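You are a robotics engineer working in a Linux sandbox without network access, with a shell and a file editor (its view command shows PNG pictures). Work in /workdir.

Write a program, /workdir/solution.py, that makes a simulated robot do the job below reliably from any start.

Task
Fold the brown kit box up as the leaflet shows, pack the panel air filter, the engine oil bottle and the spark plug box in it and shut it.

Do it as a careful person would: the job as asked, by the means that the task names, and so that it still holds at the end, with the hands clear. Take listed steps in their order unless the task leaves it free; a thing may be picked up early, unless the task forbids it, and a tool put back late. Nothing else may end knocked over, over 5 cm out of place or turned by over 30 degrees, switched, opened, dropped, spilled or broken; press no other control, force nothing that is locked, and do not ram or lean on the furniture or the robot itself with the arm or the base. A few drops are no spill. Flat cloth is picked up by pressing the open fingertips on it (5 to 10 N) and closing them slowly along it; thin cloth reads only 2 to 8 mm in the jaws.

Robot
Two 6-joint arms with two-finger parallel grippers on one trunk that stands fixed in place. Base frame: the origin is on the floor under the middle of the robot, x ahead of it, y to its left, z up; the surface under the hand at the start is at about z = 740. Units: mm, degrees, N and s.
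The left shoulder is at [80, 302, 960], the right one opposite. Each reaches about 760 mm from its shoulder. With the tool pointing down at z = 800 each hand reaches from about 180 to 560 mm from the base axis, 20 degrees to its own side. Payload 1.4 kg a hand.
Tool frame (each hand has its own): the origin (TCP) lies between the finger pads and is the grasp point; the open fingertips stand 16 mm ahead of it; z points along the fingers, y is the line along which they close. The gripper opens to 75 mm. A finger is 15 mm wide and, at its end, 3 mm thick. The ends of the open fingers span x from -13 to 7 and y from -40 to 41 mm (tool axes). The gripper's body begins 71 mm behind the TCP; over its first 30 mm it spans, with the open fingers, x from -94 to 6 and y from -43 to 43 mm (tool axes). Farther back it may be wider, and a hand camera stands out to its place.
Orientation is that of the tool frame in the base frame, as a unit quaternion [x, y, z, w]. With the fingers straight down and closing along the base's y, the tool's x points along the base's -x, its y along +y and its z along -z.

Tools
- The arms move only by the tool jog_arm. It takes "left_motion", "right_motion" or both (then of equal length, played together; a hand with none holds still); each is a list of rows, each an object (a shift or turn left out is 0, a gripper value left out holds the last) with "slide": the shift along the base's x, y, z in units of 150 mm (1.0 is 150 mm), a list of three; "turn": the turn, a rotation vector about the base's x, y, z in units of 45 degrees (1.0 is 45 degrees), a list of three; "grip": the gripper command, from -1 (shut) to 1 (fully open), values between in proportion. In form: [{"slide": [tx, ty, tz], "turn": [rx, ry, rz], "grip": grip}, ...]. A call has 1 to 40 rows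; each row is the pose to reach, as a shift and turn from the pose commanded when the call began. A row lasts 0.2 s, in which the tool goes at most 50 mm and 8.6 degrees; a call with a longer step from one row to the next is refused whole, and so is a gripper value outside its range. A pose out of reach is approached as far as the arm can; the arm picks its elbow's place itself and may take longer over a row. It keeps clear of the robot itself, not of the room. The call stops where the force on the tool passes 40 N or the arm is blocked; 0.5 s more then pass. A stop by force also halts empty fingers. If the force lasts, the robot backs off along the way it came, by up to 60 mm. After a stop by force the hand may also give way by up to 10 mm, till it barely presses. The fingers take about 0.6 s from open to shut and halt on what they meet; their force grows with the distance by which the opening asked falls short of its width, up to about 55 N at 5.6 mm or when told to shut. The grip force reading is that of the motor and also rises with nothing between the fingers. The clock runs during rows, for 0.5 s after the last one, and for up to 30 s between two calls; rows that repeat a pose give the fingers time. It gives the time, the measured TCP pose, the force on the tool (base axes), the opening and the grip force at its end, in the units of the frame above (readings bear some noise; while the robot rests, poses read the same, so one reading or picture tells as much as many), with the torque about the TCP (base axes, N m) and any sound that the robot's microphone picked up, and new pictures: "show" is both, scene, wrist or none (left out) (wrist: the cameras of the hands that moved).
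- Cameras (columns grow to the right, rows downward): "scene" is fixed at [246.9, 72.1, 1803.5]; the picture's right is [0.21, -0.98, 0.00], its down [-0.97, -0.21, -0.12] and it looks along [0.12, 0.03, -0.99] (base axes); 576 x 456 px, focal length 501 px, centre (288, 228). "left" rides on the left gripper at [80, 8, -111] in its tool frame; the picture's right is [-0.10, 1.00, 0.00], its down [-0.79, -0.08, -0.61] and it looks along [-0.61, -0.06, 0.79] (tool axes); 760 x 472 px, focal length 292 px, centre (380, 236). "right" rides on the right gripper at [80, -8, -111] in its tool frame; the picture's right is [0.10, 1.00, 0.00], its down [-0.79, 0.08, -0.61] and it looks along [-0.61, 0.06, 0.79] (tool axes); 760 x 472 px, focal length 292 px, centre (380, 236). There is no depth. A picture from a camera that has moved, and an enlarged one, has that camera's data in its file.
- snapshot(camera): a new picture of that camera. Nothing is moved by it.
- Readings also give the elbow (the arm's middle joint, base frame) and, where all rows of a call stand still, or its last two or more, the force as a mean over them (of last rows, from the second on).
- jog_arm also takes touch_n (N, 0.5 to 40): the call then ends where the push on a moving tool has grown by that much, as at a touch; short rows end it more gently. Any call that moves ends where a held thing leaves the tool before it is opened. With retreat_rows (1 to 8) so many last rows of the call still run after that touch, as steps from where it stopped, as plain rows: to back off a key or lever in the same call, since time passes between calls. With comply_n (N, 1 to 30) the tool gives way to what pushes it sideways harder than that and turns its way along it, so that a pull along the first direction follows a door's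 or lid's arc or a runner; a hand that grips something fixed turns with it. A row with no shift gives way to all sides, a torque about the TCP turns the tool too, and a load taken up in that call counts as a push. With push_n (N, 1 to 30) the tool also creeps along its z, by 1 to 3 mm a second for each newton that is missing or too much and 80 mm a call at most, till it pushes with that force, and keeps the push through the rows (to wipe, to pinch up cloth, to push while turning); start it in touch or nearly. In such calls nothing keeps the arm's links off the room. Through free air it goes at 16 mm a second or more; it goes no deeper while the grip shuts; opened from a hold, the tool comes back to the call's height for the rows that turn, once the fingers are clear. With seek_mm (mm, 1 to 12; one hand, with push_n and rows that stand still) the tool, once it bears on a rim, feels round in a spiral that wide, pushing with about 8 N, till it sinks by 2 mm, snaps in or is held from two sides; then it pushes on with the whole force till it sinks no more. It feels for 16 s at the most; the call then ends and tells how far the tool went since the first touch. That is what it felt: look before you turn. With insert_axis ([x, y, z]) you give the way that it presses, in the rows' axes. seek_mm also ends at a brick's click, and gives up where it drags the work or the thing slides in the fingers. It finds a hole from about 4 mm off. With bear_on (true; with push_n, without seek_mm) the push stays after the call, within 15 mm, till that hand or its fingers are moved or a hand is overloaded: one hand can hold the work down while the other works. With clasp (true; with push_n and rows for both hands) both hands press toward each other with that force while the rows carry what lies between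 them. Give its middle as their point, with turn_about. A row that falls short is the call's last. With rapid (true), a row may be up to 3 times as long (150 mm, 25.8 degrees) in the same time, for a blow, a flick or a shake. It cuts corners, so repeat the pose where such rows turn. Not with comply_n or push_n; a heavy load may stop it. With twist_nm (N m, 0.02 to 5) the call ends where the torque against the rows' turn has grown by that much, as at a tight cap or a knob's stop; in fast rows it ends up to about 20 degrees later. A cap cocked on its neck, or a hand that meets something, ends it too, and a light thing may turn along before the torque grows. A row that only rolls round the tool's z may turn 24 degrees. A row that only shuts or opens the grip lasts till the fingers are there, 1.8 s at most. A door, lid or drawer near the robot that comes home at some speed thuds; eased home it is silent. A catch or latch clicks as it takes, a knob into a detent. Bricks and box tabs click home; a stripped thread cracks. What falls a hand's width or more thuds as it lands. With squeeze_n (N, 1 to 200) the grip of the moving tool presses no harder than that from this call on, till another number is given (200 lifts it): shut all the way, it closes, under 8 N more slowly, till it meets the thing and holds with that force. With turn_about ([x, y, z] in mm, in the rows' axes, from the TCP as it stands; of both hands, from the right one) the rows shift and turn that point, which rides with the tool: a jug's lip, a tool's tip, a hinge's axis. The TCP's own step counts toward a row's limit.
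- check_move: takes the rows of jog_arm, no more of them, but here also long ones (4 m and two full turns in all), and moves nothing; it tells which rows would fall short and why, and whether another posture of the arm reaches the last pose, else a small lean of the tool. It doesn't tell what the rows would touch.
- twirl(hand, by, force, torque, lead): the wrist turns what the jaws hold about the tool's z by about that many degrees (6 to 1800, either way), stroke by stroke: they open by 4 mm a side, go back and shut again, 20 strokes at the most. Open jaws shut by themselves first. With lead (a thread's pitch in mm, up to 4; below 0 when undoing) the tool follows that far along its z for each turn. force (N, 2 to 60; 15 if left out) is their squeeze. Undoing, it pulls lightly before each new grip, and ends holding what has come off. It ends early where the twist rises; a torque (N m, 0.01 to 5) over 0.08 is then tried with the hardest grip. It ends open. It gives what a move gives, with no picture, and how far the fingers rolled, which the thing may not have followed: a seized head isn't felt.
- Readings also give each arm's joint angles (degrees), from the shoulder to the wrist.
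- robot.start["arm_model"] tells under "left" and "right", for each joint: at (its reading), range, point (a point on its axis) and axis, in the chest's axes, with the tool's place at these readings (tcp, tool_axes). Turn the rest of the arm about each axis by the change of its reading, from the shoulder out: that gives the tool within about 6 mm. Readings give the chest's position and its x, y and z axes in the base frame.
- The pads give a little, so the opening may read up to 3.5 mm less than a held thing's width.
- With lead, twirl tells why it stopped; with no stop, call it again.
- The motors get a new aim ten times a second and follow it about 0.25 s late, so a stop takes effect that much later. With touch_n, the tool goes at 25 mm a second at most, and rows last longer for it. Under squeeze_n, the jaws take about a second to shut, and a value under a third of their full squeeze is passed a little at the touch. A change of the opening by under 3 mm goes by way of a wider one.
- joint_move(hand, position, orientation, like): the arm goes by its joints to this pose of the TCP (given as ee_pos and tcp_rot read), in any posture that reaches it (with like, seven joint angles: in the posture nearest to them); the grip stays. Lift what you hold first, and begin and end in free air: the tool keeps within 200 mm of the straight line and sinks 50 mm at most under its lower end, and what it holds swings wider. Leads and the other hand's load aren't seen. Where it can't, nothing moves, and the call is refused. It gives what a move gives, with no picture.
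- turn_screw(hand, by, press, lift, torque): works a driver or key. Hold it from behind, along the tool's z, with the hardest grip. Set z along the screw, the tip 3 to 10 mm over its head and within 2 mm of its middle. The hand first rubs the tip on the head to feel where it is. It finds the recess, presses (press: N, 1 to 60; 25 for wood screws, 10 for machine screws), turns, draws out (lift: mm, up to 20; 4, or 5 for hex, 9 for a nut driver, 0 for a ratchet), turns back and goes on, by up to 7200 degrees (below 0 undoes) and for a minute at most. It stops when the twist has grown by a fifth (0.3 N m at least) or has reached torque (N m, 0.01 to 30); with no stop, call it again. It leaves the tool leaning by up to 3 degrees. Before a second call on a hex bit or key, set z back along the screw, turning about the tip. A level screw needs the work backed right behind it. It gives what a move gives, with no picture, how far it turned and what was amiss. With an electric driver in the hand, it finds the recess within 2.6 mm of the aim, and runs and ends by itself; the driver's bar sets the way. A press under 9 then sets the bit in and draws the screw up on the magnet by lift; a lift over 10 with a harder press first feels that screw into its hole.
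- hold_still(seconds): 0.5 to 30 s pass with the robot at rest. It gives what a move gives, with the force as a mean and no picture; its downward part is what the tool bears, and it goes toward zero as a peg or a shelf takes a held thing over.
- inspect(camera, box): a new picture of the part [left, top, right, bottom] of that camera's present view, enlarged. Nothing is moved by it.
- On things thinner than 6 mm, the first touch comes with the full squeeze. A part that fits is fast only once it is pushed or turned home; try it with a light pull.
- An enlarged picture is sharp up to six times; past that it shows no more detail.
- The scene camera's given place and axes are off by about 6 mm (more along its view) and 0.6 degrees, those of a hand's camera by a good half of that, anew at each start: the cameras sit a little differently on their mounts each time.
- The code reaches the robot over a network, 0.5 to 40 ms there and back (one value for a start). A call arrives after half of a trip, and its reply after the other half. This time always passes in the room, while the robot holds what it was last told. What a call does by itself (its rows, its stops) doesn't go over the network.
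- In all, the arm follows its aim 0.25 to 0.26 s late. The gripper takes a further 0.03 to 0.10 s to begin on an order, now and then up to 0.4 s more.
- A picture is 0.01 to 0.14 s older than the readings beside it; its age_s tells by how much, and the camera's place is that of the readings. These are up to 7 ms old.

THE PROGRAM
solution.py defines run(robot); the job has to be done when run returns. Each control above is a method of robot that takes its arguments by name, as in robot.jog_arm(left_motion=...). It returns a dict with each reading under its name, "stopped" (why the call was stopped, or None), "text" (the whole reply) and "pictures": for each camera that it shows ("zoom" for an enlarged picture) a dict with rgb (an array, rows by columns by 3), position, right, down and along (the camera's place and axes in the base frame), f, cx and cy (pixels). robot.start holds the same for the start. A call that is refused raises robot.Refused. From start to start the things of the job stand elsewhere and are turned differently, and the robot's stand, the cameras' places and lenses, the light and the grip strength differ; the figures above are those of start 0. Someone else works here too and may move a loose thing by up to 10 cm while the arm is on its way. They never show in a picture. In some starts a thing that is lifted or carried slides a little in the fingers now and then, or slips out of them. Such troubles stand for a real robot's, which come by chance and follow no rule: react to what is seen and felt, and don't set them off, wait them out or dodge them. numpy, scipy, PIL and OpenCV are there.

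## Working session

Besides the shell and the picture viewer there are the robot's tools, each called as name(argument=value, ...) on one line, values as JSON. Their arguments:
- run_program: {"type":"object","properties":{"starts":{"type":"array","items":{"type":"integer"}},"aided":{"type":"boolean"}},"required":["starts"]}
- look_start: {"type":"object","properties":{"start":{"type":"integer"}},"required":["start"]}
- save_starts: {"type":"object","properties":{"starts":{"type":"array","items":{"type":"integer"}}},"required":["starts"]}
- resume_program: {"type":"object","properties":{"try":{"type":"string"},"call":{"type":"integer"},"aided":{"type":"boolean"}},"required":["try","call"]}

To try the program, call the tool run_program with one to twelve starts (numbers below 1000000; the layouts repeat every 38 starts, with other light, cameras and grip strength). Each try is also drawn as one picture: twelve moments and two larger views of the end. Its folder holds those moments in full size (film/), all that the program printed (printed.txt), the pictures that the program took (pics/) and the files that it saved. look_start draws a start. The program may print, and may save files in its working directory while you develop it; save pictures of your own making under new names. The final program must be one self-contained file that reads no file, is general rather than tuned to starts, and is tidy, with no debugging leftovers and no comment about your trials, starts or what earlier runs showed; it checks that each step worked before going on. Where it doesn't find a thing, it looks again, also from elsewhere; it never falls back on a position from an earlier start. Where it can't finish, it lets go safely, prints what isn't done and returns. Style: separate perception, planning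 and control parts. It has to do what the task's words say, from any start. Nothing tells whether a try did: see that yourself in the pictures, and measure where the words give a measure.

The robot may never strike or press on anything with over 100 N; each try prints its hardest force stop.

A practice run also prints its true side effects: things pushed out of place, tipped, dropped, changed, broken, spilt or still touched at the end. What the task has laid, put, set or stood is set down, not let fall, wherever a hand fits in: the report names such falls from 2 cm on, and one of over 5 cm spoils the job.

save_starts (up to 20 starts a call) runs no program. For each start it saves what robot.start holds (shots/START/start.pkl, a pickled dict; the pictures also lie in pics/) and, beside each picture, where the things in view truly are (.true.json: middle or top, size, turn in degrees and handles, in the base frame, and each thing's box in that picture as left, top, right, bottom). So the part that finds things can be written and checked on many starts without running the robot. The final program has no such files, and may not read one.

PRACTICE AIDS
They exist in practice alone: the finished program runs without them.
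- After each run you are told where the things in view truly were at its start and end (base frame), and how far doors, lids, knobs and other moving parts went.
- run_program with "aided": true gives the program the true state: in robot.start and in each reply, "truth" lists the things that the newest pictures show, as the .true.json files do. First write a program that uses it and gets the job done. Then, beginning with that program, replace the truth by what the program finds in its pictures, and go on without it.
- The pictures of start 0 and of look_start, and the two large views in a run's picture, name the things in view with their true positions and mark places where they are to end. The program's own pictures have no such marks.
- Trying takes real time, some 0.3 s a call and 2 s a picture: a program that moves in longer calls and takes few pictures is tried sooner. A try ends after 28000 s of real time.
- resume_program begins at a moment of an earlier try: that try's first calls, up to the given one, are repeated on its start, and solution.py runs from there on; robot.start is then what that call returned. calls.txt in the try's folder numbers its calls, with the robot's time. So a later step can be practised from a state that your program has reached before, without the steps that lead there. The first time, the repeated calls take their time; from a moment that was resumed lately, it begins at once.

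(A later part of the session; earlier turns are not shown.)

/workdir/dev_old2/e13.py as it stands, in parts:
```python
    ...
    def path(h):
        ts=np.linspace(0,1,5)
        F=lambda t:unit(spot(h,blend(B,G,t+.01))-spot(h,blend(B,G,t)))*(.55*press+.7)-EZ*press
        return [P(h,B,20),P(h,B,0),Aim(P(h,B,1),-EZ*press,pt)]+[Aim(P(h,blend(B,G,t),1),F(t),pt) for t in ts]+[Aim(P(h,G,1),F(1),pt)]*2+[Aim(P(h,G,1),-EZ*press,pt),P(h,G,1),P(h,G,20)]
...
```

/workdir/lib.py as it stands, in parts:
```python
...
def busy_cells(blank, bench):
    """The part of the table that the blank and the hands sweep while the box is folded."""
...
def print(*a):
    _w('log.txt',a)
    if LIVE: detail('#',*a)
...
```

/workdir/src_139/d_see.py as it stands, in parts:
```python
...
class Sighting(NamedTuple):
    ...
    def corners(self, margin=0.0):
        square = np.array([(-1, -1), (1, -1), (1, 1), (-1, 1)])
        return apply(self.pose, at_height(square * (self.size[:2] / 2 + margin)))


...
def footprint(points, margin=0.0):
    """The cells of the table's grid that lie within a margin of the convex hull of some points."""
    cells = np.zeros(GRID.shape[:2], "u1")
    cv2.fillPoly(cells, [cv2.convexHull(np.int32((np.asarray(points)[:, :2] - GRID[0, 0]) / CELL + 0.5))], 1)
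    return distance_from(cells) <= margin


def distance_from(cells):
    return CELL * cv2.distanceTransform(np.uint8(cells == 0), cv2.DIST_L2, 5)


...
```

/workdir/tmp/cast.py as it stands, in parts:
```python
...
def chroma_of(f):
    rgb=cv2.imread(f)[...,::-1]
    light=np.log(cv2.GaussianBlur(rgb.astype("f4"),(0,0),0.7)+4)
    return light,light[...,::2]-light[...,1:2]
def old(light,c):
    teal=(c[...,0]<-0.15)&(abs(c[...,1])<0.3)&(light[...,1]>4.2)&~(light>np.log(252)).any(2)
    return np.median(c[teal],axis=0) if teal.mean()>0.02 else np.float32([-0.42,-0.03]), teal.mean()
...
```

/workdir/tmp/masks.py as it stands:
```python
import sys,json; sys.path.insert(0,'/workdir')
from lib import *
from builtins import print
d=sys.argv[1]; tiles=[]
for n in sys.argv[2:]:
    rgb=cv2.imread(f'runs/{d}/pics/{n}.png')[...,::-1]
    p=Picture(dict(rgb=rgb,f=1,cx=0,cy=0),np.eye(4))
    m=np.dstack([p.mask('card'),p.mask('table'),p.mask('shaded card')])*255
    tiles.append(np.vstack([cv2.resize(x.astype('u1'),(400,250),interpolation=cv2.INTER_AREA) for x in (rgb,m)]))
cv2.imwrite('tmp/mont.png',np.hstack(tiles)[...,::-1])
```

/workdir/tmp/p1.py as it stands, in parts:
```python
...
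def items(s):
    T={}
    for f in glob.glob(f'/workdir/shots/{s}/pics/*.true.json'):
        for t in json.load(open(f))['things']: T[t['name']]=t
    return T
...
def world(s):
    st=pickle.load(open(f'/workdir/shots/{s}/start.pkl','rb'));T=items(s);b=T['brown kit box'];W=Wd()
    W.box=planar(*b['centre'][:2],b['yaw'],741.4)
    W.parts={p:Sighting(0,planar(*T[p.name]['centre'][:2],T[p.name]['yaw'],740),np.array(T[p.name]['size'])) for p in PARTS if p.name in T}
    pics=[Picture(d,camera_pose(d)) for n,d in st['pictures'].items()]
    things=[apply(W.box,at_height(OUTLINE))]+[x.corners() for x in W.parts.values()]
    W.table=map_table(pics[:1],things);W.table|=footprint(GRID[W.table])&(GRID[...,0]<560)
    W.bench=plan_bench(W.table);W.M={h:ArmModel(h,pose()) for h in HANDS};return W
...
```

```bash
cd /workdir && ./ed <<'E'
sub('''CELL = 4.0
''','''TEAL = np.float32([(-0.43, -0.03), (-0.15, -0.2)])  # the table's own colour under a neutral cast and under a warm one
CELL = 4.0
''')
sub('''class Picture:
''','''def table_colour(pixels, least):
    """The middle of the cluster of teal among these colours, if it has at least so many members."""
    for colour in TEAL:
        for _ in range(3):
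            near = pixels[(abs(pixels - colour) < 0.25).all(1)]
            if len(near) < least:
                break
            colour = np.median(near, axis=0)
        else:
            return colour
    return TEAL[0]


class Picture:
''')
sub('''        teal = (chroma[..., 0] < -0.15) & (abs(chroma[..., 1]) < 0.3) & (self.light[..., 1] > 4.2) & ~burnt.any(2)
''','''        well_lit = (self.light[..., 1] > 4.2) & ~burnt.any(2)
''')
sub('''        chroma -= np.median(chroma[teal], axis=0) if teal.mean() > 0.02 else np.float32([-0.42, -0.03])
''','''        chroma -= table_colour(chroma[well_lit][::7], 0.02 * well_lit.size / 7)
''')
E
./mk 'USE_TRUTH=False'; cat > tmp/cast2.py <<'E'
import sys,random; sys.path.insert(0,'/workdir'); sys.path.insert(0,'/workdir/tmp')
from lib import table_colour
from cast import *
fs=glob.glob('runs/1[34][058]_start*/pics/*.png'); random.seed(1); random.shuffle(fs); R=[]
for f in fs[:1200]:
    l,c=chroma_of(f); a,sa=old(l,c); w=(l[...,1]>4.2)&~(l>np.log(252)).any(2); b=table_colour(c[w][::7],0.02*w.size/7); R.append((abs(a-b).max(),f,a,sa,b))
R=[r for r in R if '51100' not in r[1]]
R.sort(key=lambda r:-r[0]); print(len(R),np.percentile([r[0] for r in R],[50,90,99]))
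for r in R[:14]: print(round(float(r[0]),2),r[1][5:],r[2].round(2),round(r[3],2),r[4].round(2))
E
python3 tmp/cast2.py; python3 tmp/masks.py 140_start51100 038_right 049_right 063_right
```

```text
1190 [0. 0. 0.]
0.53 138_start50710/pics/602_zoom.png [-0.4 -0. ] 0.0 [ 0.1 -0.1]
0.5 130_start30025/pics/546_zoom.png [-0.4 -0. ] 0.0 [ 0.1 -0.1]
0.49 140_start50632/pics/585_zoom.png [-0.4 -0. ] 0.0 [ 0.1 -0.1]
0.46 138_start51217/pics/569_zoom.png [-0.4 -0. ] 0.0 [0.  0.1]
0.45 135_start50125/pics/594_zoom.png [-0.4 -0. ] 0.0 [ 0.  -0.1]
0.01 135_start50515/pics/566_zoom.png [-0.4 -0. ] 0.0 [-0.4 -0. ]
0.0 130_start30035/pics/031_left.png [-0.3 -0.1] 0.27 [-0.3 -0.1]
0.0 130_start30105/pics/368_right.png [-0.4 -0.1] 0.03 [-0.4 -0.1]
0.0 140_start50203/pics/031_left.png [-0.5  0. ] 0.1 [-0.5  0. ]
0.0 138_start51022/pics/056_right.png [-0.6  0.1] 0.16 [-0.6  0.1]
0.0 135_start50554/pics/059_right.png [-0.5  0.1] 0.22 [-0.5  0.1]
0.0 130_start30082/pics/021_left.png [-0.5  0.1] 0.21 [-0.5  0.1]
0.0 138_start50710/pics/010_left.png [-0.5  0. ] 0.18 [-0.5  0. ]
0.0 130_start30025/pics/028_left.png [-0.5  0. ] 0.1 [-0.5  0. ]
```

View /workdir/tmp/mont.png

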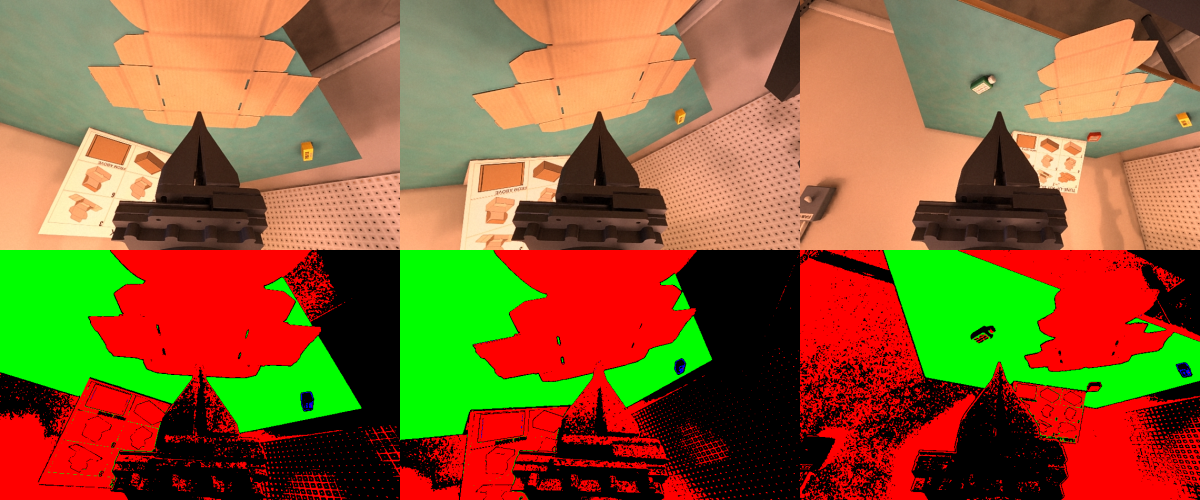

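```bash
cd /workdir && n=$(grep -B1 "missed the panel" runs/140_start50203/log.txt | head -1 | cut -d' ' -f1); W=170 ./dt 140_start50203 $n $((n+9)); n=$(grep -B1 "Trying to slide" runs/140_start50476/log.txt | head -1 | cut -d' ' -f1); W=170 ./dt 140_start50476 $n $((n+26)) | grep -B5 -A2 STOP; ./mk final; awk 'length>120' solution.py; grep -n -i "truth\|harness\|trial\|pickle\|open(" solution.py; wc -l solution.py; sed -n 1,32p solution.py
```

```text
380 take_part SW 
381 take_part l[143 391 65]F[1 0 0]o74.9 
382 sight_part l[143 391 65]F[1 0 0]o74.9 
 find 383 panel cam z 885 misfit 2.1 err (-4.1,2.6,0.8) [72 48 20]
384 take_part l[137 392 18]F[5 6 -24]o74.9 
385 take_part l[150 398 16]F[5 1 -20]o0.0 air[579 375 750]25t0 plug[557 425 752]-156t0
# Trying to pack the panel air filter: the left hand missed the panel air filter
386 withdraw l[152 400 19]F[-2 0 -4]o9.9 air[582 372 750]25t0
387 withdraw l[129 388 72]F[0 -1 0]o20.0 
388 withdraw l[129 388 164]F[1 1 0]o29.9 
127 feel_table l[75 162 0]F[3 -2 -1]o0.0 r[-78 160 1]F[0 0 -2]o0.0 
128 feel_table l[75 161 -2]F[3 -2 -8]o0.0 r[-78 161 -2]F[-1 -3 -22]o0.0 
129 slide_blank l[75 161 -1]F[0 -1 0]o0.0 r[-77 161 -1]F[-2 0 2]o0.0 
130 slide_blank l[65 151 -1]F[-4 0 -1]o0.0 r[-66 150 -2]F[2 -2 -3]o0.0 
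131 slide_blank l[82 150 -1]F[1 0 -2]o0.0 r[-71 144 -2]F[-3 -12 -21]o0.0 y=-91 yaw=-95
 STOP 132 stopped in row 3 (right hand): the force on the tool passed its limit at 40 N (the readings are from after the
132 slide_blank l[93 150 -1]F[-3 3 -2]o0.0 r[-72 139 -1]F[0 -1 -1]o0.0 x=339 y=-87 yaw=-97
# Trying to slide the blank between the hands: stopped in row 3 (right hand): the force on the tool passed its limit at 40 N (the readings are from after the stop)
2131 solution.py
"""Folds the kit box from its flat blank, packs the three service parts and shuts the lid.

The parts below are: models (geometry, arm, box), perception, planning, control (arms, skills) and the job.
Units are mm, degrees, N and s. A pose is a 4 x 4 matrix, in the base frame unless something else is said.
"""
import collections
import contextlib
import itertools
import re
from typing import NamedTuple

import cv2
import numpy as np
from scipy.optimize import least_squares
from scipy.spatial.transform import Rotation

# ======================================================================================================
# Models: geometry
# ======================================================================================================

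EX, EY, EZ = np.eye(3)
TABLE = 740.0


def sin(degrees):
    return np.sin(np.radians(degrees))


def cos(degrees):
    return np.cos(np.radians(degrees))
```

```bash
cd /workdir && sed -n '/^def plan_parking/,/^def plan_pull/p' src/f_plan.py; grep -v "^ true\|change\|NOTE" runs/140_start50203/log.txt | cut -c1-100; grep -h "air\[\|plug\[" runs/140_start50203/detail.txt | grep "75[0-2]\]" | sed 's/l\[.*o[0-9.]* //' | cut -c1-90 | head -12; grep -h "^ find.*cam z [89]" runs/1[34][058]_start*/detail.txt | python3 -c "
import sys,re,numpy as np
E=np.array([[float(x) for x in re.search(r'err \((.*?)\)',l)[1].split(',')] for l in sys.stdin if 'err (' in l])
print(len(E),np.percentile(np.hypot(E[:,0],E[:,1]),[50,90,97,100]).round(1),np.percentile(abs(E[:,2]),[50,90,97,100]).round(1))"
```

```text
def plan_parking(models, sighting, taken):
    """A grasp and a place off the taken cells to lay a part down, from where it can be packed later."""
    room, best, plan = distance_from(taken), -np.inf, None
    for hand, frame, hold in plan_grasps(models, sighting.pose, (PACKING_PITCH, 35, 12, 45, 0, -12)):
        for reach, heading in itertools.product(range(380, 575, 15), range(-20, 60, 4)):
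            place = SHOULDER[hand] + reach * rot(EZ, SIDE[hand] * heading)[:, 0]
            spot = planar(place[0], place[1], SIDE[hand] * heading / 2, TABLE)
            score = min(on_grid(room, apply(spot, [(-22, 0, 0), (22, 0, 0)])).min(), 50) - 0.02 * apart(frame, spot)[0]
            by_wall = abs(place[1]) > SIDE_LIMIT and not on_grid(room, place + 90 * SIDE[hand] * EY).all()
            if score > best + 1 and not by_wall and can_hold_at(models[hand], spot @ hold, 8):
                best, plan = score, (hand, frame, hold, spot)
    return plan


def plan_pull(models, sighting):
frame (-6.6,3.3,-0.3) box (440.8,117.2,-91.5) bench 430.0 425.0
61 51s move the spark plug box aside
80 70s move the engine oil bottle aside
99 90s slide the blank between the hands
128 119s slide the blank between the hands
156 143s pry the front wall off the table
178 172s pry the lid off the table
199 206s fold the back wall up
227 252s fold the front wall up
245 292s set the box in its place, facing the robot
257 314s fold the left ears in
276 356s fold the right ears in
295 401s roll the left side wall over
335 460s roll the right side wall over
367 510s pack the panel air filter
379 526s pack the panel air filter
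Trying to pack the panel air filter: the left hand missed the panel air filter
396 547s pack the panel air filter
419 572s pack the engine oil bottle
442 597s pack the spark plug box
466 622s fold the wings in and lower the lid
495 671s tuck the flap in and shut the lid
520 710s None
The box is folded, packed and shut.
end call 520 clock 710 real 1352
7 calibrate_arm SW x=447 y=116 z=741 yaw=-91 air[707 382 750]102t0 oil[606 -219 752]-38t0 
372 pull_part air[566 393 750]26t0 plug[541 424 752]-157t0
385 take_part air[579 375 750]25t0 plug[557 425 752]-156t0
386 withdraw air[582 372 750]25t0
264 [2.5 4.1 4.9 9.7] [0.3 0.9 1.2 4.2]
```

```bash
cd /workdir && sed -n '/^def footprint/,/^def view_change/p' src/d_see.py && ./ed <<'E'
sub('''def taken_cells(world, part):
    others = [footprint(seen.corners(), 22) for known, seen in world.parts.items() if known != part]
    return np.any([~world.table, busy_cells(world.box, world.bench), *others], axis=0)
''','''def other_parts(world, part, margin=0):
    return [footprint(seen.corners(), margin) for known, seen in world.parts.items() if known != part]


def taken_cells(world, part):
    return np.any([~world.table, busy_cells(world.box, world.bench), *other_parts(world, part, 22)], axis=0)


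def plan_opening(world, part):
    """How wide the fingers go down beside a part: less so where another one lies close to it."""
    seen = world.parts[part]
    gaps = [distance_from(cells)[footprint(seen.corners())].min() for cells in other_parts(world, part)]
    return min(seen.size[1] + max(14, min([30] + gaps)), 75)
''')
sub('''opening=min(width + 30, 75)), found @ hold]})''','''opening=plan_opening(world, part)), found @ hold]})''')
E
./mk 'USE_TRUTH=False; RESUME=("140_start50203",379); STOP_AT="pack the engine"'; awk 'length>120' src/*.py
```

```text
def footprint(points, margin=0.0):
    """The cells of the table's grid that lie within a margin of the convex hull of some points."""
    cells = np.zeros(GRID.shape[:2], "u1")
    cv2.fillPoly(cells, [cv2.convexHull(np.int32((np.asarray(points)[:, :2] - GRID[0, 0]) / CELL + 0.5))], 1)
    return distance_from(cells) <= margin


def distance_from(cells):
    return CELL * cv2.distanceTransform(np.uint8(cells == 0), cv2.DIST_L2, 5)


def on_grid(values, points):
    return sample(values, (np.atleast_2d(points)[None, :, :2] - GRID[0, 0]) / CELL)[0]


def view_change(before, after):
```

resume_program(try="140_start50203", call=379, aided=true)

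```text
start 50203: the program ran to its end; ended at 572 s after 41 calls; force stops 2, the hardest at 45 N; side effects: none; picture: runs/141_start50203/film.png
truly, at the start (base frame, mm): brown kit box middle [447.0, 116.0, 741.0], turned -91.0 degrees; panel air filter middle [707.0, 382.0, 750.0], turned 102.0 degrees; engine oil bottle middle [606.0, -219.0, 752.0], turned -38.0 degrees; spark plug box middle [587.0, 332.0, 752.0], turned -159.0 degrees; brown kit box left front ear middle [363.0, 234.0, 741.0], turned to -0.0 degrees (shut 90.0, open 0.0); brown kit box right front ear middle [357.0, 2.0, 741.0], turned to -0.0 degrees (shut 90.0, open 0.0); brown kit box front wall middle [359.0, 118.0, 741.0], turned to -0.0 degrees (shut 90.0, open 0.0); brown kit box left outer wall middle [449.0, 239.0, 741.0], turned to -0.0 degrees (shut 90.0, open 0.0); brown kit box left wall top middle [450.0, 271.0, 741.0], turned to 0.0 degrees (shut 90.0, open 0.0); brown kit box left inner wall middle [451.0, 303.0, 741.0], turned to 0.0 degrees (shut 90.0, open 0.0); brown kit box right wall top middle [443.0, -38.0, 741.0], turned to 0.0 degrees (shut 90.0, open 0.0); brown kit box right outer wall middle [444.0, -6.0, 741.0], turned to -0.0 degrees (shut 90.0, open 0.0); brown kit box right inner wall middle [442.0, -70.0, 741.0], turned to 0.0 degrees (shut 90.0, open 0.0); brown kit box left back ear middle [536.0, 230.0, 741.0], turned to 0.0 degrees (shut 90.0, open 0.0); brown kit box right back ear middle [531.0, -2.0, 741.0], turned to 0.0 degrees (shut 90.0, open 0.0); brown kit box back wall middle [535.0, 114.0, 741.0], turned to -0.0 degrees (shut 90.0, open 0.0)
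truly, at the end (base frame, mm): brown kit box middle [429.0, 1.0, 741.0], turned -89.0 degrees; panel air filter middle [432.0, 45.0, 753.0], turned 0.0 degrees; brown kit box inside top [433.0, 1.0, 743.0], turned -89.0 degrees; engine oil bottle middle [596.0, -339.0, 752.0], turned -2.0 degrees; spark plug box middle [550.0, 427.0, 752.0], turned -156.0 degrees; brown kit box left lid wing middle [491.0, 106.0, 858.0], turned to 0.0 degrees (shut 90.0, open 0.0); brown kit box left wall top middle [428.0, 92.0, 800.0], turned to 87.3 degrees (shut 90.0, open 0.0); brown kit box right wall top middle [431.0, -89.0, 799.0], turned to 92.9 degrees (shut 90.0, open 0.0); brown kit box right lid wing middle [494.0, -101.0, 858.0], turned to 0.0 degrees (shut 90.0, open 0.0); brown kit box right front ear middle [396.0, -89.0, 771.0], turned to 89.5 degrees (shut 90.0, open 0.0); brown kit box left outer wall middle [428.0, 95.0, 771.0], turned to 89.5 degrees (shut 90.0, open 0.0); brown kit box right outer wall middle [431.0, -92.0, 771.0], turned to 89.5 degrees (shut 90.0, open 0.0); brown kit box left inner wall middle [428.0, 88.0, 771.0], turned to 92.0 degrees (shut 90.0, open 0.0); brown kit box right inner wall middle [431.0, -85.0, 771.0], turned to 86.4 degrees (shut 90.0, open 0.0); brown kit box tuck flap middle [497.0, 2.0, 939.0], turned to -1.0 degrees (shut 90.0, open 0.0)
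truly, parts that move: brown kit box left front ear turns from 90 (shut) to 0 (open) degrees: -0 at the start, -14.5 to 172 on the way, 89.5 at the end; brown kit box right front ear turns from 90 (shut) to 0 (open) degrees: -0 at the start, -14.5 to 172 on the way, 89.5 at the end; brown kit box front wall turns from 90 (shut) to 0 (open) degrees: -0 at the start, -0 to 141.7 on the way, 86 at the end; brown kit box left outer wall turns from 90 (shut) to 0 (open) degrees: -0 at the start, -0 to 90.8 on the way, 89.5 at the end; brown kit box left wall top turns from 90 (shut) to 0 (open) degrees: 0 at the start, 0 to 93 on the way, 87.3 at the end; brown kit box left inner wall turns from 90 (shut) to 0 (open) degrees: 0 at the start, -0.1 to 111.6 on the way, 92 at the end; brown kit box right wall top turns from 90 (shut) to 0 (open) degrees: 0 at the start, 0 to 96.6 on the way, 92.9 at the end; brown kit box right outer wall turns from 90 (shut) to 0 (open) degrees: -0 at the start, -0 to 90.7 on the way, 89.5 at the end
```

```bash
cd /workdir && W=150 ./dt 141_start50203 379 392
```

```text
380 take_part SW 
381 take_part l[144 391 66]F[3 1 0]o74.9 
382 sight_part l[144 391 66]F[3 1 0]o74.9 
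 find 383 panel cam z 886 misfit 2.1 err (-4.1,2.7,0.6) [72 48 20]
384 take_part l[137 391 18]F[6 5 -26]o61.9 
385 take_part l[144 399 16]F[6 1 -21]o0.0 air[574 378 750]24t0 plug[550 427 752]-156t0
# Trying to pack the panel air filter: the left hand missed the panel air filter
386 withdraw l[147 401 20]F[3 1 -1]o9.9 air[577 376 750]24t0
387 withdraw l[126 389 73]F[-3 -1 2]o20.0 
388 withdraw l[125 388 164]F[2 0 2]o29.9 
389 withdraw l[125 388 264]F[5 1 2]o40.0 
390 rest SW 
391 rest l[-178 360 259]F[0 0 0]o0.0 
 find 396 panel cam z 1736 misfit 6.6 err (-5.8,-17.5,-1.0) [72 20 48]
 find 396 engin cam z 1736 misfit 4.6 err (-5.5,8.6,15.4) [88 24 44]
# 396 546s pack the panel air filter
```

```bash
cd /workdir && cp -r src src_141 && ./mk final && awk 'length>120' solution.py; grep -c -i "truth\|harness" solution.py; python3 -c "print([(60002+39*k,(60002+39*k)%38) for k in (8,35,36,0,1,2,3,6,7,10,11)])"
```

```text
0
[(60314, 8), (61367, 35), (61406, 36), (60002, 0), (60041, 1), (60080, 2), (60119, 3), (60236, 6), (60275, 7), (60392, 10), (60431, 11)]
```

run_program(starts=[51100,60314,61367,61406,60002,60041,60080,60119,60236,60275,60392,60431])

```text
start 51100: the program ran to its end; ended at 663 s after 477 calls; force stops 1, the hardest at 48 N; side effects: none; picture: runs/142_start51100/film.png
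truly, at the start (base frame, mm): brown kit box middle [467.0, 11.0, 741.0], turned 131.0 degrees; panel air filter middle [673.0, 252.0, 750.0], turned -147.0 degrees; brown kit box inside top [464.0, 9.0, 743.0], turned 131.0 degrees; engine oil bottle middle [499.0, -359.0, 752.0], turned 148.0 degrees; spark plug box middle [403.0, 401.0, 752.0], turned -110.0 degrees; brown kit box lid middle [336.0, -104.0, 741.0], turned to -0.0 degrees (shut 90.0, open 0.0); brown kit box right inner wall middle [344.0, 152.0, 741.0], turned to 0.0 degrees (shut 90.0, open 0.0); brown kit box right wall top middle [365.0, 128.0, 741.0], turned to 0.0 degrees (shut 90.0, open 0.0); brown kit box tuck flap middle [274.0, -158.0, 741.0], turned to -0.0 degrees (shut 90.0, open 0.0); brown kit box right lid wing middle [267.0, -27.0, 741.0], turned to 0.0 degrees (shut 90.0, open 0.0); brown kit box right outer wall middle [386.0, 104.0, 741.0], turned to -0.0 degrees (shut 90.0, open 0.0); brown kit box back wall middle [401.0, -47.0, 741.0], turned to -0.0 degrees (shut 90.0, open 0.0); brown kit box right front ear middle [456.0, 156.0, 741.0], turned to -0.0 degrees (shut 90.0, open 0.0); brown kit box left lid wing middle [403.0, -182.0, 741.0], turned to 0.0 degrees (shut 90.0, open 0.0); brown kit box right back ear middle [325.0, 41.0, 741.0], turned to 0.0 degrees (shut 90.0, open 0.0); brown kit box left back ear middle [479.0, -133.0, 741.0], turned to 0.0 degrees (shut 90.0, open 0.0)
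truly, at the end (base frame, mm): brown kit box middle [419.0, 1.0, 741.0], turned -90.0 degrees; engine oil bottle middle [421.0, -46.0, 755.0], turned -179.0 degrees; spark plug box middle [421.0, 0.0, 755.0], turned 180.0 degrees; brown kit box right wall top middle [419.0, -90.0, 799.0], turned to 92.8 degrees (shut 90.0, open 0.0); brown kit box right front ear middle [383.0, -89.0, 771.0], turned to 89.5 degrees (shut 90.0, open 0.0); brown kit box left wall top middle [419.0, 91.0, 799.0], turned to 93.7 degrees (shut 90.0, open 0.0); brown kit box left front ear middle [384.0, 91.0, 771.0], turned to 89.5 degrees (shut 90.0, open 0.0); brown kit box right outer wall middle [419.0, -93.0, 771.0], turned to 89.5 degrees (shut 90.0, open 0.0); brown kit box left outer wall middle [419.0, 94.0, 771.0], turned to 89.5 degrees (shut 90.0, open 0.0); brown kit box right inner wall middle [419.0, -86.0, 771.0], turned to 86.5 degrees (shut 90.0, open 0.0); brown kit box right lid wing middle [423.0, -82.0, 776.0], turned to 88.9 degrees (shut 90.0, open 0.0); brown kit box left inner wall middle [419.0, 87.0, 771.0], turned to 85.6 degrees (shut 90.0, open 0.0); brown kit box left lid wing middle [423.0, 83.0, 776.0], turned to 88.9 degrees (shut 90.0, open 0.0)
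truly, parts that move: brown kit box lid turns from 90 (shut) to 0 (open) degrees: -0 at the start, -26.7 to 95 on the way, 95 at the end; brown kit box right inner wall turns from 90 (shut) to 0 (open) degrees: 0 at the start, 0 to 110.6 on the way, 86.5 at the end; brown kit box right wall top turns from 90 (shut) to 0 (open) degrees: 0 at the start, 0 to 94.5 on the way, 92.8 at the end; brown kit box tuck flap turns from 90 (shut) to 0 (open) degrees: -0 at the start, -1.2 to 105.6 on the way, 84 at the end; brown kit box right lid wing turns from 90 (shut) to 0 (open) degrees: 0 at the start, -0.1 to 93.6 on the way, 88.9 at the end; brown kit box right outer wall turns from 90 (shut) to 0 (open) degrees: -0 at the start, -0.5 to 90.7 on the way, 89.5 at the end; brown kit box back wall turns from 90 (shut) to 0 (open) degrees: -0 at the start, -0 to 138.9 on the way, 87.3 at the end; brown kit box right front ear turns from 90 (shut) to 0 (open) degrees: -0 at the start, -13.3 to 172 on the way, 89.5 at the end
The box is folded, packed and shut.

start 60314: the program ran to its end; ended at 672 s after 490 calls; force stops 0; side effects: none; picture: runs/142_start60314/film.png
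truly, at the start (base frame, mm): brown kit box middle [441.0, -35.0, 741.0], turned -117.0 degrees; panel air filter middle [589.0, 245.0, 750.0], turned 175.0 degrees; brown kit box inside top [445.0, -37.0, 743.0], turned -117.0 degrees; engine oil bottle middle [386.0, -354.0, 752.0], turned 75.0 degrees; spark plug box middle [448.0, 241.0, 752.0], turned -133.0 degrees; brown kit box right inner wall middle [357.0, -202.0, 741.0], turned to 0.0 degrees (shut 90.0, open 0.0); brown kit box right wall top middle [371.0, -173.0, 741.0], turned to 0.0 degrees (shut 90.0, open 0.0); brown kit box right outer wall middle [386.0, -145.0, 741.0], turned to -0.0 degrees (shut 90.0, open 0.0); brown kit box right front ear middle [312.0, -100.0, 741.0], turned to -0.0 degrees (shut 90.0, open 0.0); brown kit box right back ear middle [466.0, -178.0, 741.0], turned to 0.0 degrees (shut 90.0, open 0.0); brown kit box front wall middle [363.0, 4.0, 741.0], turned to 0.0 degrees (shut 90.0, open 0.0); brown kit box right lid wing middle [551.0, -207.0, 741.0], turned to 0.0 degrees (shut 90.0, open 0.0); brown kit box back wall middle [520.0, -75.0, 741.0], turned to -0.0 degrees (shut 90.0, open 0.0); brown kit box lid middle [597.0, -114.0, 741.0], turned to -0.0 degrees (shut 90.0, open 0.0); brown kit box left outer wall middle [497.0, 74.0, 741.0], turned to -0.0 degrees (shut 90.0, open 0.0); brown kit box left front ear middle [417.0, 107.0, 741.0], turned to -0.0 degrees (shut 90.0, open 0.0)
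truly, at the end (base frame, mm): brown kit box middle [432.0, 2.0, 741.0], turned -88.0 degrees; engine oil bottle middle [435.0, -46.0, 755.0], turned 4.0 degrees; spark plug box middle [432.0, 2.0, 755.0], turned -178.0 degrees; brown kit box left wall top middle [429.0, 93.0, 800.0], turned to 87.4 degrees (shut 90.0, open 0.0); brown kit box left front ear middle [393.0, 91.0, 771.0], turned to 89.5 degrees (shut 90.0, open 0.0); brown kit box right wall top middle [435.0, -88.0, 799.0], turned to 93.3 degrees (shut 90.0, open 0.0); brown kit box right front ear middle [400.0, -89.0, 771.0], turned to 89.5 degrees (shut 90.0, open 0.0); brown kit box left outer wall middle [429.0, 96.0, 771.0], turned to 89.5 degrees (shut 90.0, open 0.0); brown kit box left inner wall middle [429.0, 89.0, 771.0], turned to 91.9 degrees (shut 90.0, open 0.0); brown kit box right outer wall middle [435.0, -91.0, 771.0], turned to 89.5 degrees (shut 90.0, open 0.0); brown kit box left lid wing middle [434.0, 85.0, 776.0], turned to 88.9 degrees (shut 90.0, open 0.0); brown kit box right inner wall middle [435.0, -84.0, 771.0], turned to 86.0 degrees (shut 90.0, open 0.0); brown kit box right lid wing middle [439.0, -80.0, 776.0], turned to 88.9 degrees (shut 90.0, open 0.0)
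truly, parts that move: brown kit box right inner wall turns from 90 (shut) to 0 (open) degrees: 0 at the start, 0 to 111.1 on the way, 86 at the end; brown kit box right wall top turns from 90 (shut) to 0 (open) degrees: 0 at the start, 0 to 94.1 on the way, 93.3 at the end; brown kit box right outer wall turns from 90 (shut) to 0 (open) degrees: -0 at the start, -0 to 90.7 on the way, 89.5 at the end; brown kit box right front ear turns from 90 (shut) to 0 (open) degrees: -0 at the start, -14.6 to 172 on the way, 89.5 at the end; brown kit box right back ear turns from 90 (shut) to 0 (open) degrees: 0 at the start, -6.9 to 172 on the way, 89.5 at the end; brown kit box front wall turns from 90 (shut) to 0 (open) degrees: 0 at the start, 0 to 141.7 on the way, 85 at the end; brown kit box right lid wing turns from 90 (shut) to 0 (open) degrees: 0 at the start, -0.3 to 96.7 on the way, 88.9 at the end; brown kit box back wall turns from 90 (shut) to 0 (open) degrees: -0 at the start, -0 to 138.8 on the way, 86.8 at the end
The box is folded, packed and shut.

start 61367: the program ran to its end; ended at 666 s after 478 calls; force stops 0; side effects: none; picture: runs/142_start61367/film.png
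truly, at the start (base frame, mm): brown kit box middle [424.0, 38.0, 741.0], turned 178.0 degrees; panel air filter middle [572.0, 238.0, 750.0], turned 40.0 degrees; brown kit box inside top [424.0, 34.0, 743.0], turned 178.0 degrees; engine oil bottle middle [464.0, -325.0, 752.0], turned -13.0 degrees; spark plug box middle [263.0, 272.0, 752.0], turned -97.0 degrees; brown kit box right lid wing middle [314.0, -134.0, 741.0], turned to 0.0 degrees (shut 90.0, open 0.0); brown kit box right back ear middle [305.0, -44.0, 741.0], turned to 0.0 degrees (shut 90.0, open 0.0); brown kit box lid middle [418.0, -136.0, 741.0], turned to -0.0 degrees (shut 90.0, open 0.0); brown kit box right front ear middle [311.0, 129.0, 741.0], turned to -0.0 degrees (shut 90.0, open 0.0); brown kit box back wall middle [421.0, -50.0, 741.0], turned to -0.0 degrees (shut 90.0, open 0.0); brown kit box front wall middle [427.0, 126.0, 741.0], turned to 0.0 degrees (shut 90.0, open 0.0); brown kit box right outer wall middle [302.0, 42.0, 741.0], turned to -0.0 degrees (shut 90.0, open 0.0); brown kit box tuck flap middle [415.0, -219.0, 741.0], turned to -0.0 degrees (shut 90.0, open 0.0); brown kit box right wall top middle [269.0, 44.0, 741.0], turned to 0.0 degrees (shut 90.0, open 0.0); brown kit box right inner wall middle [237.0, 45.0, 741.0], turned to 0.0 degrees (shut 90.0, open 0.0); brown kit box left lid wing middle [521.0, -141.0, 741.0], turned to 0.0 degrees (shut 90.0, open 0.0)
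truly, at the end (base frame, mm): brown kit box middle [433.0, 3.0, 741.0], turned -87.0 degrees; engine oil bottle middle [438.0, -46.0, 755.0], turned 6.0 degrees; spark plug box middle [433.0, 2.0, 755.0], turned -178.0 degrees; brown kit box left wall top middle [428.0, 93.0, 799.0], turned to 91.0 degrees (shut 90.0, open 0.0); brown kit box left front ear middle [392.0, 91.0, 772.0], turned to 89.5 degrees (shut 90.0, open 0.0); brown kit box right front ear middle [402.0, -89.0, 772.0], turned to 89.5 degrees (shut 90.0, open 0.0); brown kit box right wall top middle [438.0, -87.0, 799.0], turned to 92.7 degrees (shut 90.0, open 0.0); brown kit box left outer wall middle [428.0, 96.0, 771.0], turned to 89.5 degrees (shut 90.0, open 0.0); brown kit box left inner wall middle [428.0, 89.0, 771.0], turned to 88.3 degrees (shut 90.0, open 0.0); brown kit box left lid wing middle [431.0, 85.0, 776.0], turned to 88.9 degrees (shut 90.0, open 0.0); brown kit box right outer wall middle [438.0, -90.0, 771.0], turned to 89.5 degrees (shut 90.0, open 0.0); brown kit box right inner wall middle [437.0, -83.0, 771.0], turned to 86.6 degrees (shut 90.0, open 0.0); brown kit box right lid wing middle [440.0, -79.0, 776.0], turned to 88.9 degrees (shut 90.0, open 0.0)
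truly, parts that move: brown kit box right lid wing turns from 90 (shut) to 0 (open) degrees: 0 at the start, -0.3 to 91.8 on the way, 88.9 at the end; brown kit box right back ear turns from 90 (shut) to 0 (open) degrees: 0 at the start, -6.5 to 172 on the way, 89.5 at the end; brown kit box lid turns from 90 (shut) to 0 (open) degrees: -0 at the start, -27.4 to 93.9 on the way, 93.9 at the end; brown kit box right front ear turns from 90 (shut) to 0 (open) degrees: -0 at the start, -14.1 to 172 on the way, 89.5 at the end; brown kit box back wall turns from 90 (shut) to 0 (open) degrees: -0 at the start, -0 to 138.5 on the way, 88.4 at the end; brown kit box front wall turns from 90 (shut) to 0 (open) degrees: 0 at the start, 0 to 141.5 on the way, 84.7 at the end; brown kit box right outer wall turns from 90 (shut) to 0 (open) degrees: -0 at the start, -0 to 90.8 on the way, 89.5 at the end; brown kit box tuck flap turns from 90 (shut) to 0 (open) degrees: -0 at the start, -1.3 to 106.7 on the way, 85.2 at the end
The box is folded, packed and shut.

start 61406: the program ran to its end; ended at 794 s after 576 calls; force stops 1, the hardest at 40 N; side effects: none; picture: runs/142_start61406/film.png
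truly, at the start (base frame, mm): brown kit box middle [393.0, -56.0, 741.0], turned -39.0 degrees; panel air filter middle [364.0, 364.0, 750.0], turned -144.0 degrees; brown kit box inside top [396.0, -53.0, 743.0], turned -39.0 degrees; engine oil bottle middle [433.0, -337.0, 752.0], turned 36.0 degrees; spark plug box middle [277.0, 227.0, 752.0], turned -166.0 degrees; brown kit box front wall middle [338.0, -124.0, 741.0], turned to 0.0 degrees (shut 90.0, open 0.0); brown kit box left lid wing middle [424.0, 145.0, 741.0], turned to 0.0 degrees (shut 90.0, open 0.0); brown kit box left front ear middle [249.0, -51.0, 741.0], turned to -0.0 degrees (shut 90.0, open 0.0); brown kit box left back ear middle [358.0, 84.0, 741.0], turned to 0.0 degrees (shut 90.0, open 0.0); brown kit box left outer wall middle [298.0, 21.0, 741.0], turned to -0.0 degrees (shut 90.0, open 0.0); brown kit box right front ear middle [429.0, -197.0, 741.0], turned to -0.0 degrees (shut 90.0, open 0.0); brown kit box left wall top middle [273.0, 41.0, 741.0], turned to 0.0 degrees (shut 90.0, open 0.0); brown kit box left inner wall middle [248.0, 61.0, 741.0], turned to 0.0 degrees (shut 90.0, open 0.0); brown kit box right outer wall middle [489.0, -134.0, 741.0], turned to -0.0 degrees (shut 90.0, open 0.0); brown kit box back wall middle [449.0, 12.0, 741.0], turned to -0.0 degrees (shut 90.0, open 0.0); brown kit box lid middle [503.0, 79.0, 741.0], turned to -0.0 degrees (shut 90.0, open 0.0)
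truly, at the end (base frame, mm): brown kit box middle [422.0, -5.0, 741.0], turned -90.0 degrees; engine oil bottle middle [427.0, -56.0, 755.0], turned 3.0 degrees; spark plug box middle [425.0, -7.0, 755.0], turned -180.0 degrees; brown kit box right wall top middle [422.0, -95.0, 799.0], turned to 92.5 degrees (shut 90.0, open 0.0); brown kit box right front ear middle [387.0, -95.0, 771.0], turned to 89.5 degrees (shut 90.0, open 0.0); brown kit box left wall top middle [422.0, 86.0, 800.0], turned to 87.8 degrees (shut 90.0, open 0.0); brown kit box left front ear middle [387.0, 86.0, 771.0], turned to 89.5 degrees (shut 90.0, open 0.0); brown kit box right outer wall middle [422.0, -98.0, 771.0], turned to 89.5 degrees (shut 90.0, open 0.0); brown kit box left outer wall middle [422.0, 89.0, 771.0], turned to 89.5 degrees (shut 90.0, open 0.0); brown kit box right inner wall middle [422.0, -91.0, 771.0], turned to 86.8 degrees (shut 90.0, open 0.0); brown kit box right lid wing middle [425.0, -87.0, 776.0], turned to 88.9 degrees (shut 90.0, open 0.0); brown kit box left inner wall middle [422.0, 82.0, 771.0], turned to 91.5 degrees (shut 90.0, open 0.0); brown kit box left lid wing middle [425.0, 78.0, 776.0], turned to 88.9 degrees (shut 90.0, open 0.0)
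truly, parts that move: brown kit box front wall turns from 90 (shut) to 0 (open) degrees: 0 at the start, 0 to 141 on the way, 85.6 at the end; brown kit box left lid wing turns from 90 (shut) to 0 (open) degrees: 0 at the start, 0 to 95.7 on the way, 88.9 at the end; brown kit box left front ear turns from 90 (shut) to 0 (open) degrees: -0 at the start, -13.1 to 172 on the way, 89.5 at the end; brown kit box left back ear turns from 90 (shut) to 0 (open) degrees: 0 at the start, -3.8 to 172 on the way, 89.5 at the end; brown kit box left outer wall turns from 90 (shut) to 0 (open) degrees: -0 at the start, -0 to 90.8 on the way, 89.5 at the end; brown kit box right front ear turns from 90 (shut) to 0 (open) degrees: -0 at the start, -13.1 to 172 on the way, 89.5 at the end; brown kit box left wall top turns from 90 (shut) to 0 (open) degrees: 0 at the start, 0 to 91.5 on the way, 87.8 at the end; brown kit box left inner wall turns from 90 (shut) to 0 (open) degrees: 0 at the start, 0 to 111 on the way, 91.5 at the end
Trying to move the spark plug box aside: stopped in row 2 (left hand): the held thing left the tool; the commanded pose is now the measured one
Trying to move the panel air filter aside: the left hand missed the panel air filter
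Trying to move the engine oil bottle aside: stopped in row 3 (right hand): the held thing left the tool; the commanded pose is now the measured one
The box is folded, packed and shut.

start 60002: the program ran to its end; ended at 685 s after 495 calls; force stops 1, the hardest at 42 N; side effects: none; picture: runs/142_start60002/film.png
truly, at the start (base frame, mm): brown kit box middle [296.0, 149.0, 741.0], turned -89.0 degrees; panel air filter middle [563.0, 373.0, 750.0], turned 110.0 degrees; brown kit box inside top [300.0, 149.0, 743.0], turned -89.0 degrees; engine oil bottle middle [460.0, -225.0, 752.0], turned -126.0 degrees; spark plug box middle [435.0, 350.0, 752.0], turned 119.0 degrees; brown kit box right wall top middle [298.0, -6.0, 741.0], turned to 0.0 degrees (shut 90.0, open 0.0); brown kit box right outer wall middle [298.0, 26.0, 741.0], turned to -0.0 degrees (shut 90.0, open 0.0); brown kit box right inner wall middle [298.0, -38.0, 741.0], turned to 0.0 degrees (shut 90.0, open 0.0); brown kit box right front ear middle [211.0, 32.0, 741.0], turned to -0.0 degrees (shut 90.0, open 0.0); brown kit box right back ear middle [384.0, 34.0, 741.0], turned to 0.0 degrees (shut 90.0, open 0.0); brown kit box front wall middle [209.0, 148.0, 741.0], turned to -0.0 degrees (shut 90.0, open 0.0); brown kit box back wall middle [385.0, 150.0, 741.0], turned to -0.0 degrees (shut 90.0, open 0.0); brown kit box left wall top middle [295.0, 304.0, 741.0], turned to 0.0 degrees (shut 90.0, open 0.0); brown kit box left outer wall middle [295.0, 271.0, 741.0], turned to -0.0 degrees (shut 90.0, open 0.0); brown kit box left inner wall middle [294.0, 336.0, 741.0], turned to 0.0 degrees (shut 90.0, open 0.0); brown kit box left front ear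 middle [208.0, 264.0, 741.0], turned to -0.0 degrees (shut 90.0, open 0.0)
truly, at the end (base frame, mm): brown kit box middle [425.0, -5.0, 741.0], turned -88.0 degrees; engine oil bottle middle [430.0, -55.0, 755.0], turned -174.0 degrees; spark plug box middle [429.0, -7.0, 755.0], turned -178.0 degrees; brown kit box right front ear middle [393.0, -96.0, 771.0], turned to 89.5 degrees (shut 90.0, open 0.0); brown kit box right wall top middle [428.0, -95.0, 799.0], turned to 92.8 degrees (shut 90.0, open 0.0); brown kit box left wall top middle [422.0, 85.0, 799.0], turned to 93.5 degrees (shut 90.0, open 0.0); brown kit box left front ear middle [386.0, 84.0, 771.0], turned to 89.5 degrees (shut 90.0, open 0.0); brown kit box right outer wall middle [428.0, -98.0, 771.0], turned to 89.5 degrees (shut 90.0, open 0.0); brown kit box left outer wall middle [421.0, 89.0, 771.0], turned to 89.5 degrees (shut 90.0, open 0.0); brown kit box right inner wall middle [428.0, -91.0, 771.0], turned to 86.5 degrees (shut 90.0, open 0.0); brown kit box right lid wing middle [432.0, -87.0, 776.0], turned to 88.9 degrees (shut 90.0, open 0.0); brown kit box left inner wall middle [422.0, 81.0, 771.0], turned to 85.8 degrees (shut 90.0, open 0.0); brown kit box left lid wing middle [426.0, 78.0, 776.0], turned to 88.9 degrees (shut 90.0, open 0.0)
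truly, parts that move: brown kit box right wall top turns from 90 (shut) to 0 (open) degrees: 0 at the start, 0 to 94.6 on the way, 92.8 at the end; brown kit box right outer wall turns from 90 (shut) to 0 (open) degrees: -0 at the start, -0 to 90.7 on the way, 89.5 at the end; brown kit box right inner wall turns from 90 (shut) to 0 (open) degrees: 0 at the start, 0 to 110.5 on the way, 86.5 at the end; brown kit box right front ear turns from 90 (shut) to 0 (open) degrees: -0 at the start, -18.5 to 172 on the way, 89.5 at the end; brown kit box right back ear turns from 90 (shut) to 0 (open) degrees: 0 at the start, -7.8 to 169.9 on the way, 89.5 at the end; brown kit box front wall turns from 90 (shut) to 0 (open) degrees: -0 at the start, -0 to 142.9 on the way, 84.9 at the end; brown kit box back wall turns from 90 (shut) to 0 (open) degrees: -0 at the start, -0 to 139.4 on the way, 86.8 at the end; brown kit box left wall top turns from 90 (shut) to 0 (open) degrees: 0 at the start, 0 to 96.9 on the way, 93.5 at the end
The box is folded, packed and shut.

start 60041: the program ran to its end; ended at 697 s after 500 calls; force stops 2, the hardest at 44 N; side effects: none; picture: runs/142_start60041/film.png
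truly, at the start (base frame, mm): brown kit box middle [417.0, -51.0, 741.0], turned 91.0 degrees; panel air filter middle [596.0, 143.0, 750.0], turned -24.0 degrees; brown kit box inside top [413.0, -51.0, 743.0], turned 91.0 degrees; engine oil bottle middle [429.0, -459.0, 752.0], turned -24.0 degrees; spark plug box middle [413.0, 407.0, 752.0], turned -27.0 degrees; brown kit box left back ear middle [331.0, -168.0, 741.0], turned to 0.0 degrees (shut 90.0, open 0.0); brown kit box back wall middle [328.0, -52.0, 741.0], turned to -0.0 degrees (shut 90.0, open 0.0); brown kit box left lid wing middle [242.0, -156.0, 741.0], turned to 0.0 degrees (shut 90.0, open 0.0); brown kit box lid middle [242.0, -53.0, 741.0], turned to -0.0 degrees (shut 90.0, open 0.0); brown kit box left outer wall middle [418.0, -173.0, 741.0], turned to -0.0 degrees (shut 90.0, open 0.0); brown kit box left wall top middle [418.0, -206.0, 741.0], turned to 0.0 degrees (shut 90.0, open 0.0); brown kit box tuck flap middle [159.0, -54.0, 741.0], turned to -0.0 degrees (shut 90.0, open 0.0); brown kit box left inner wall middle [419.0, -238.0, 741.0], turned to 0.0 degrees (shut 90.0, open 0.0); brown kit box right lid wing middle [240.0, 50.0, 741.0], turned to 0.0 degrees (shut 90.0, open 0.0); brown kit box right back ear middle [329.0, 64.0, 741.0], turned to 0.0 degrees (shut 90.0, open 0.0); brown kit box left front ear middle [505.0, -166.0, 741.0], turned to -0.0 degrees (shut 90.0, open 0.0)
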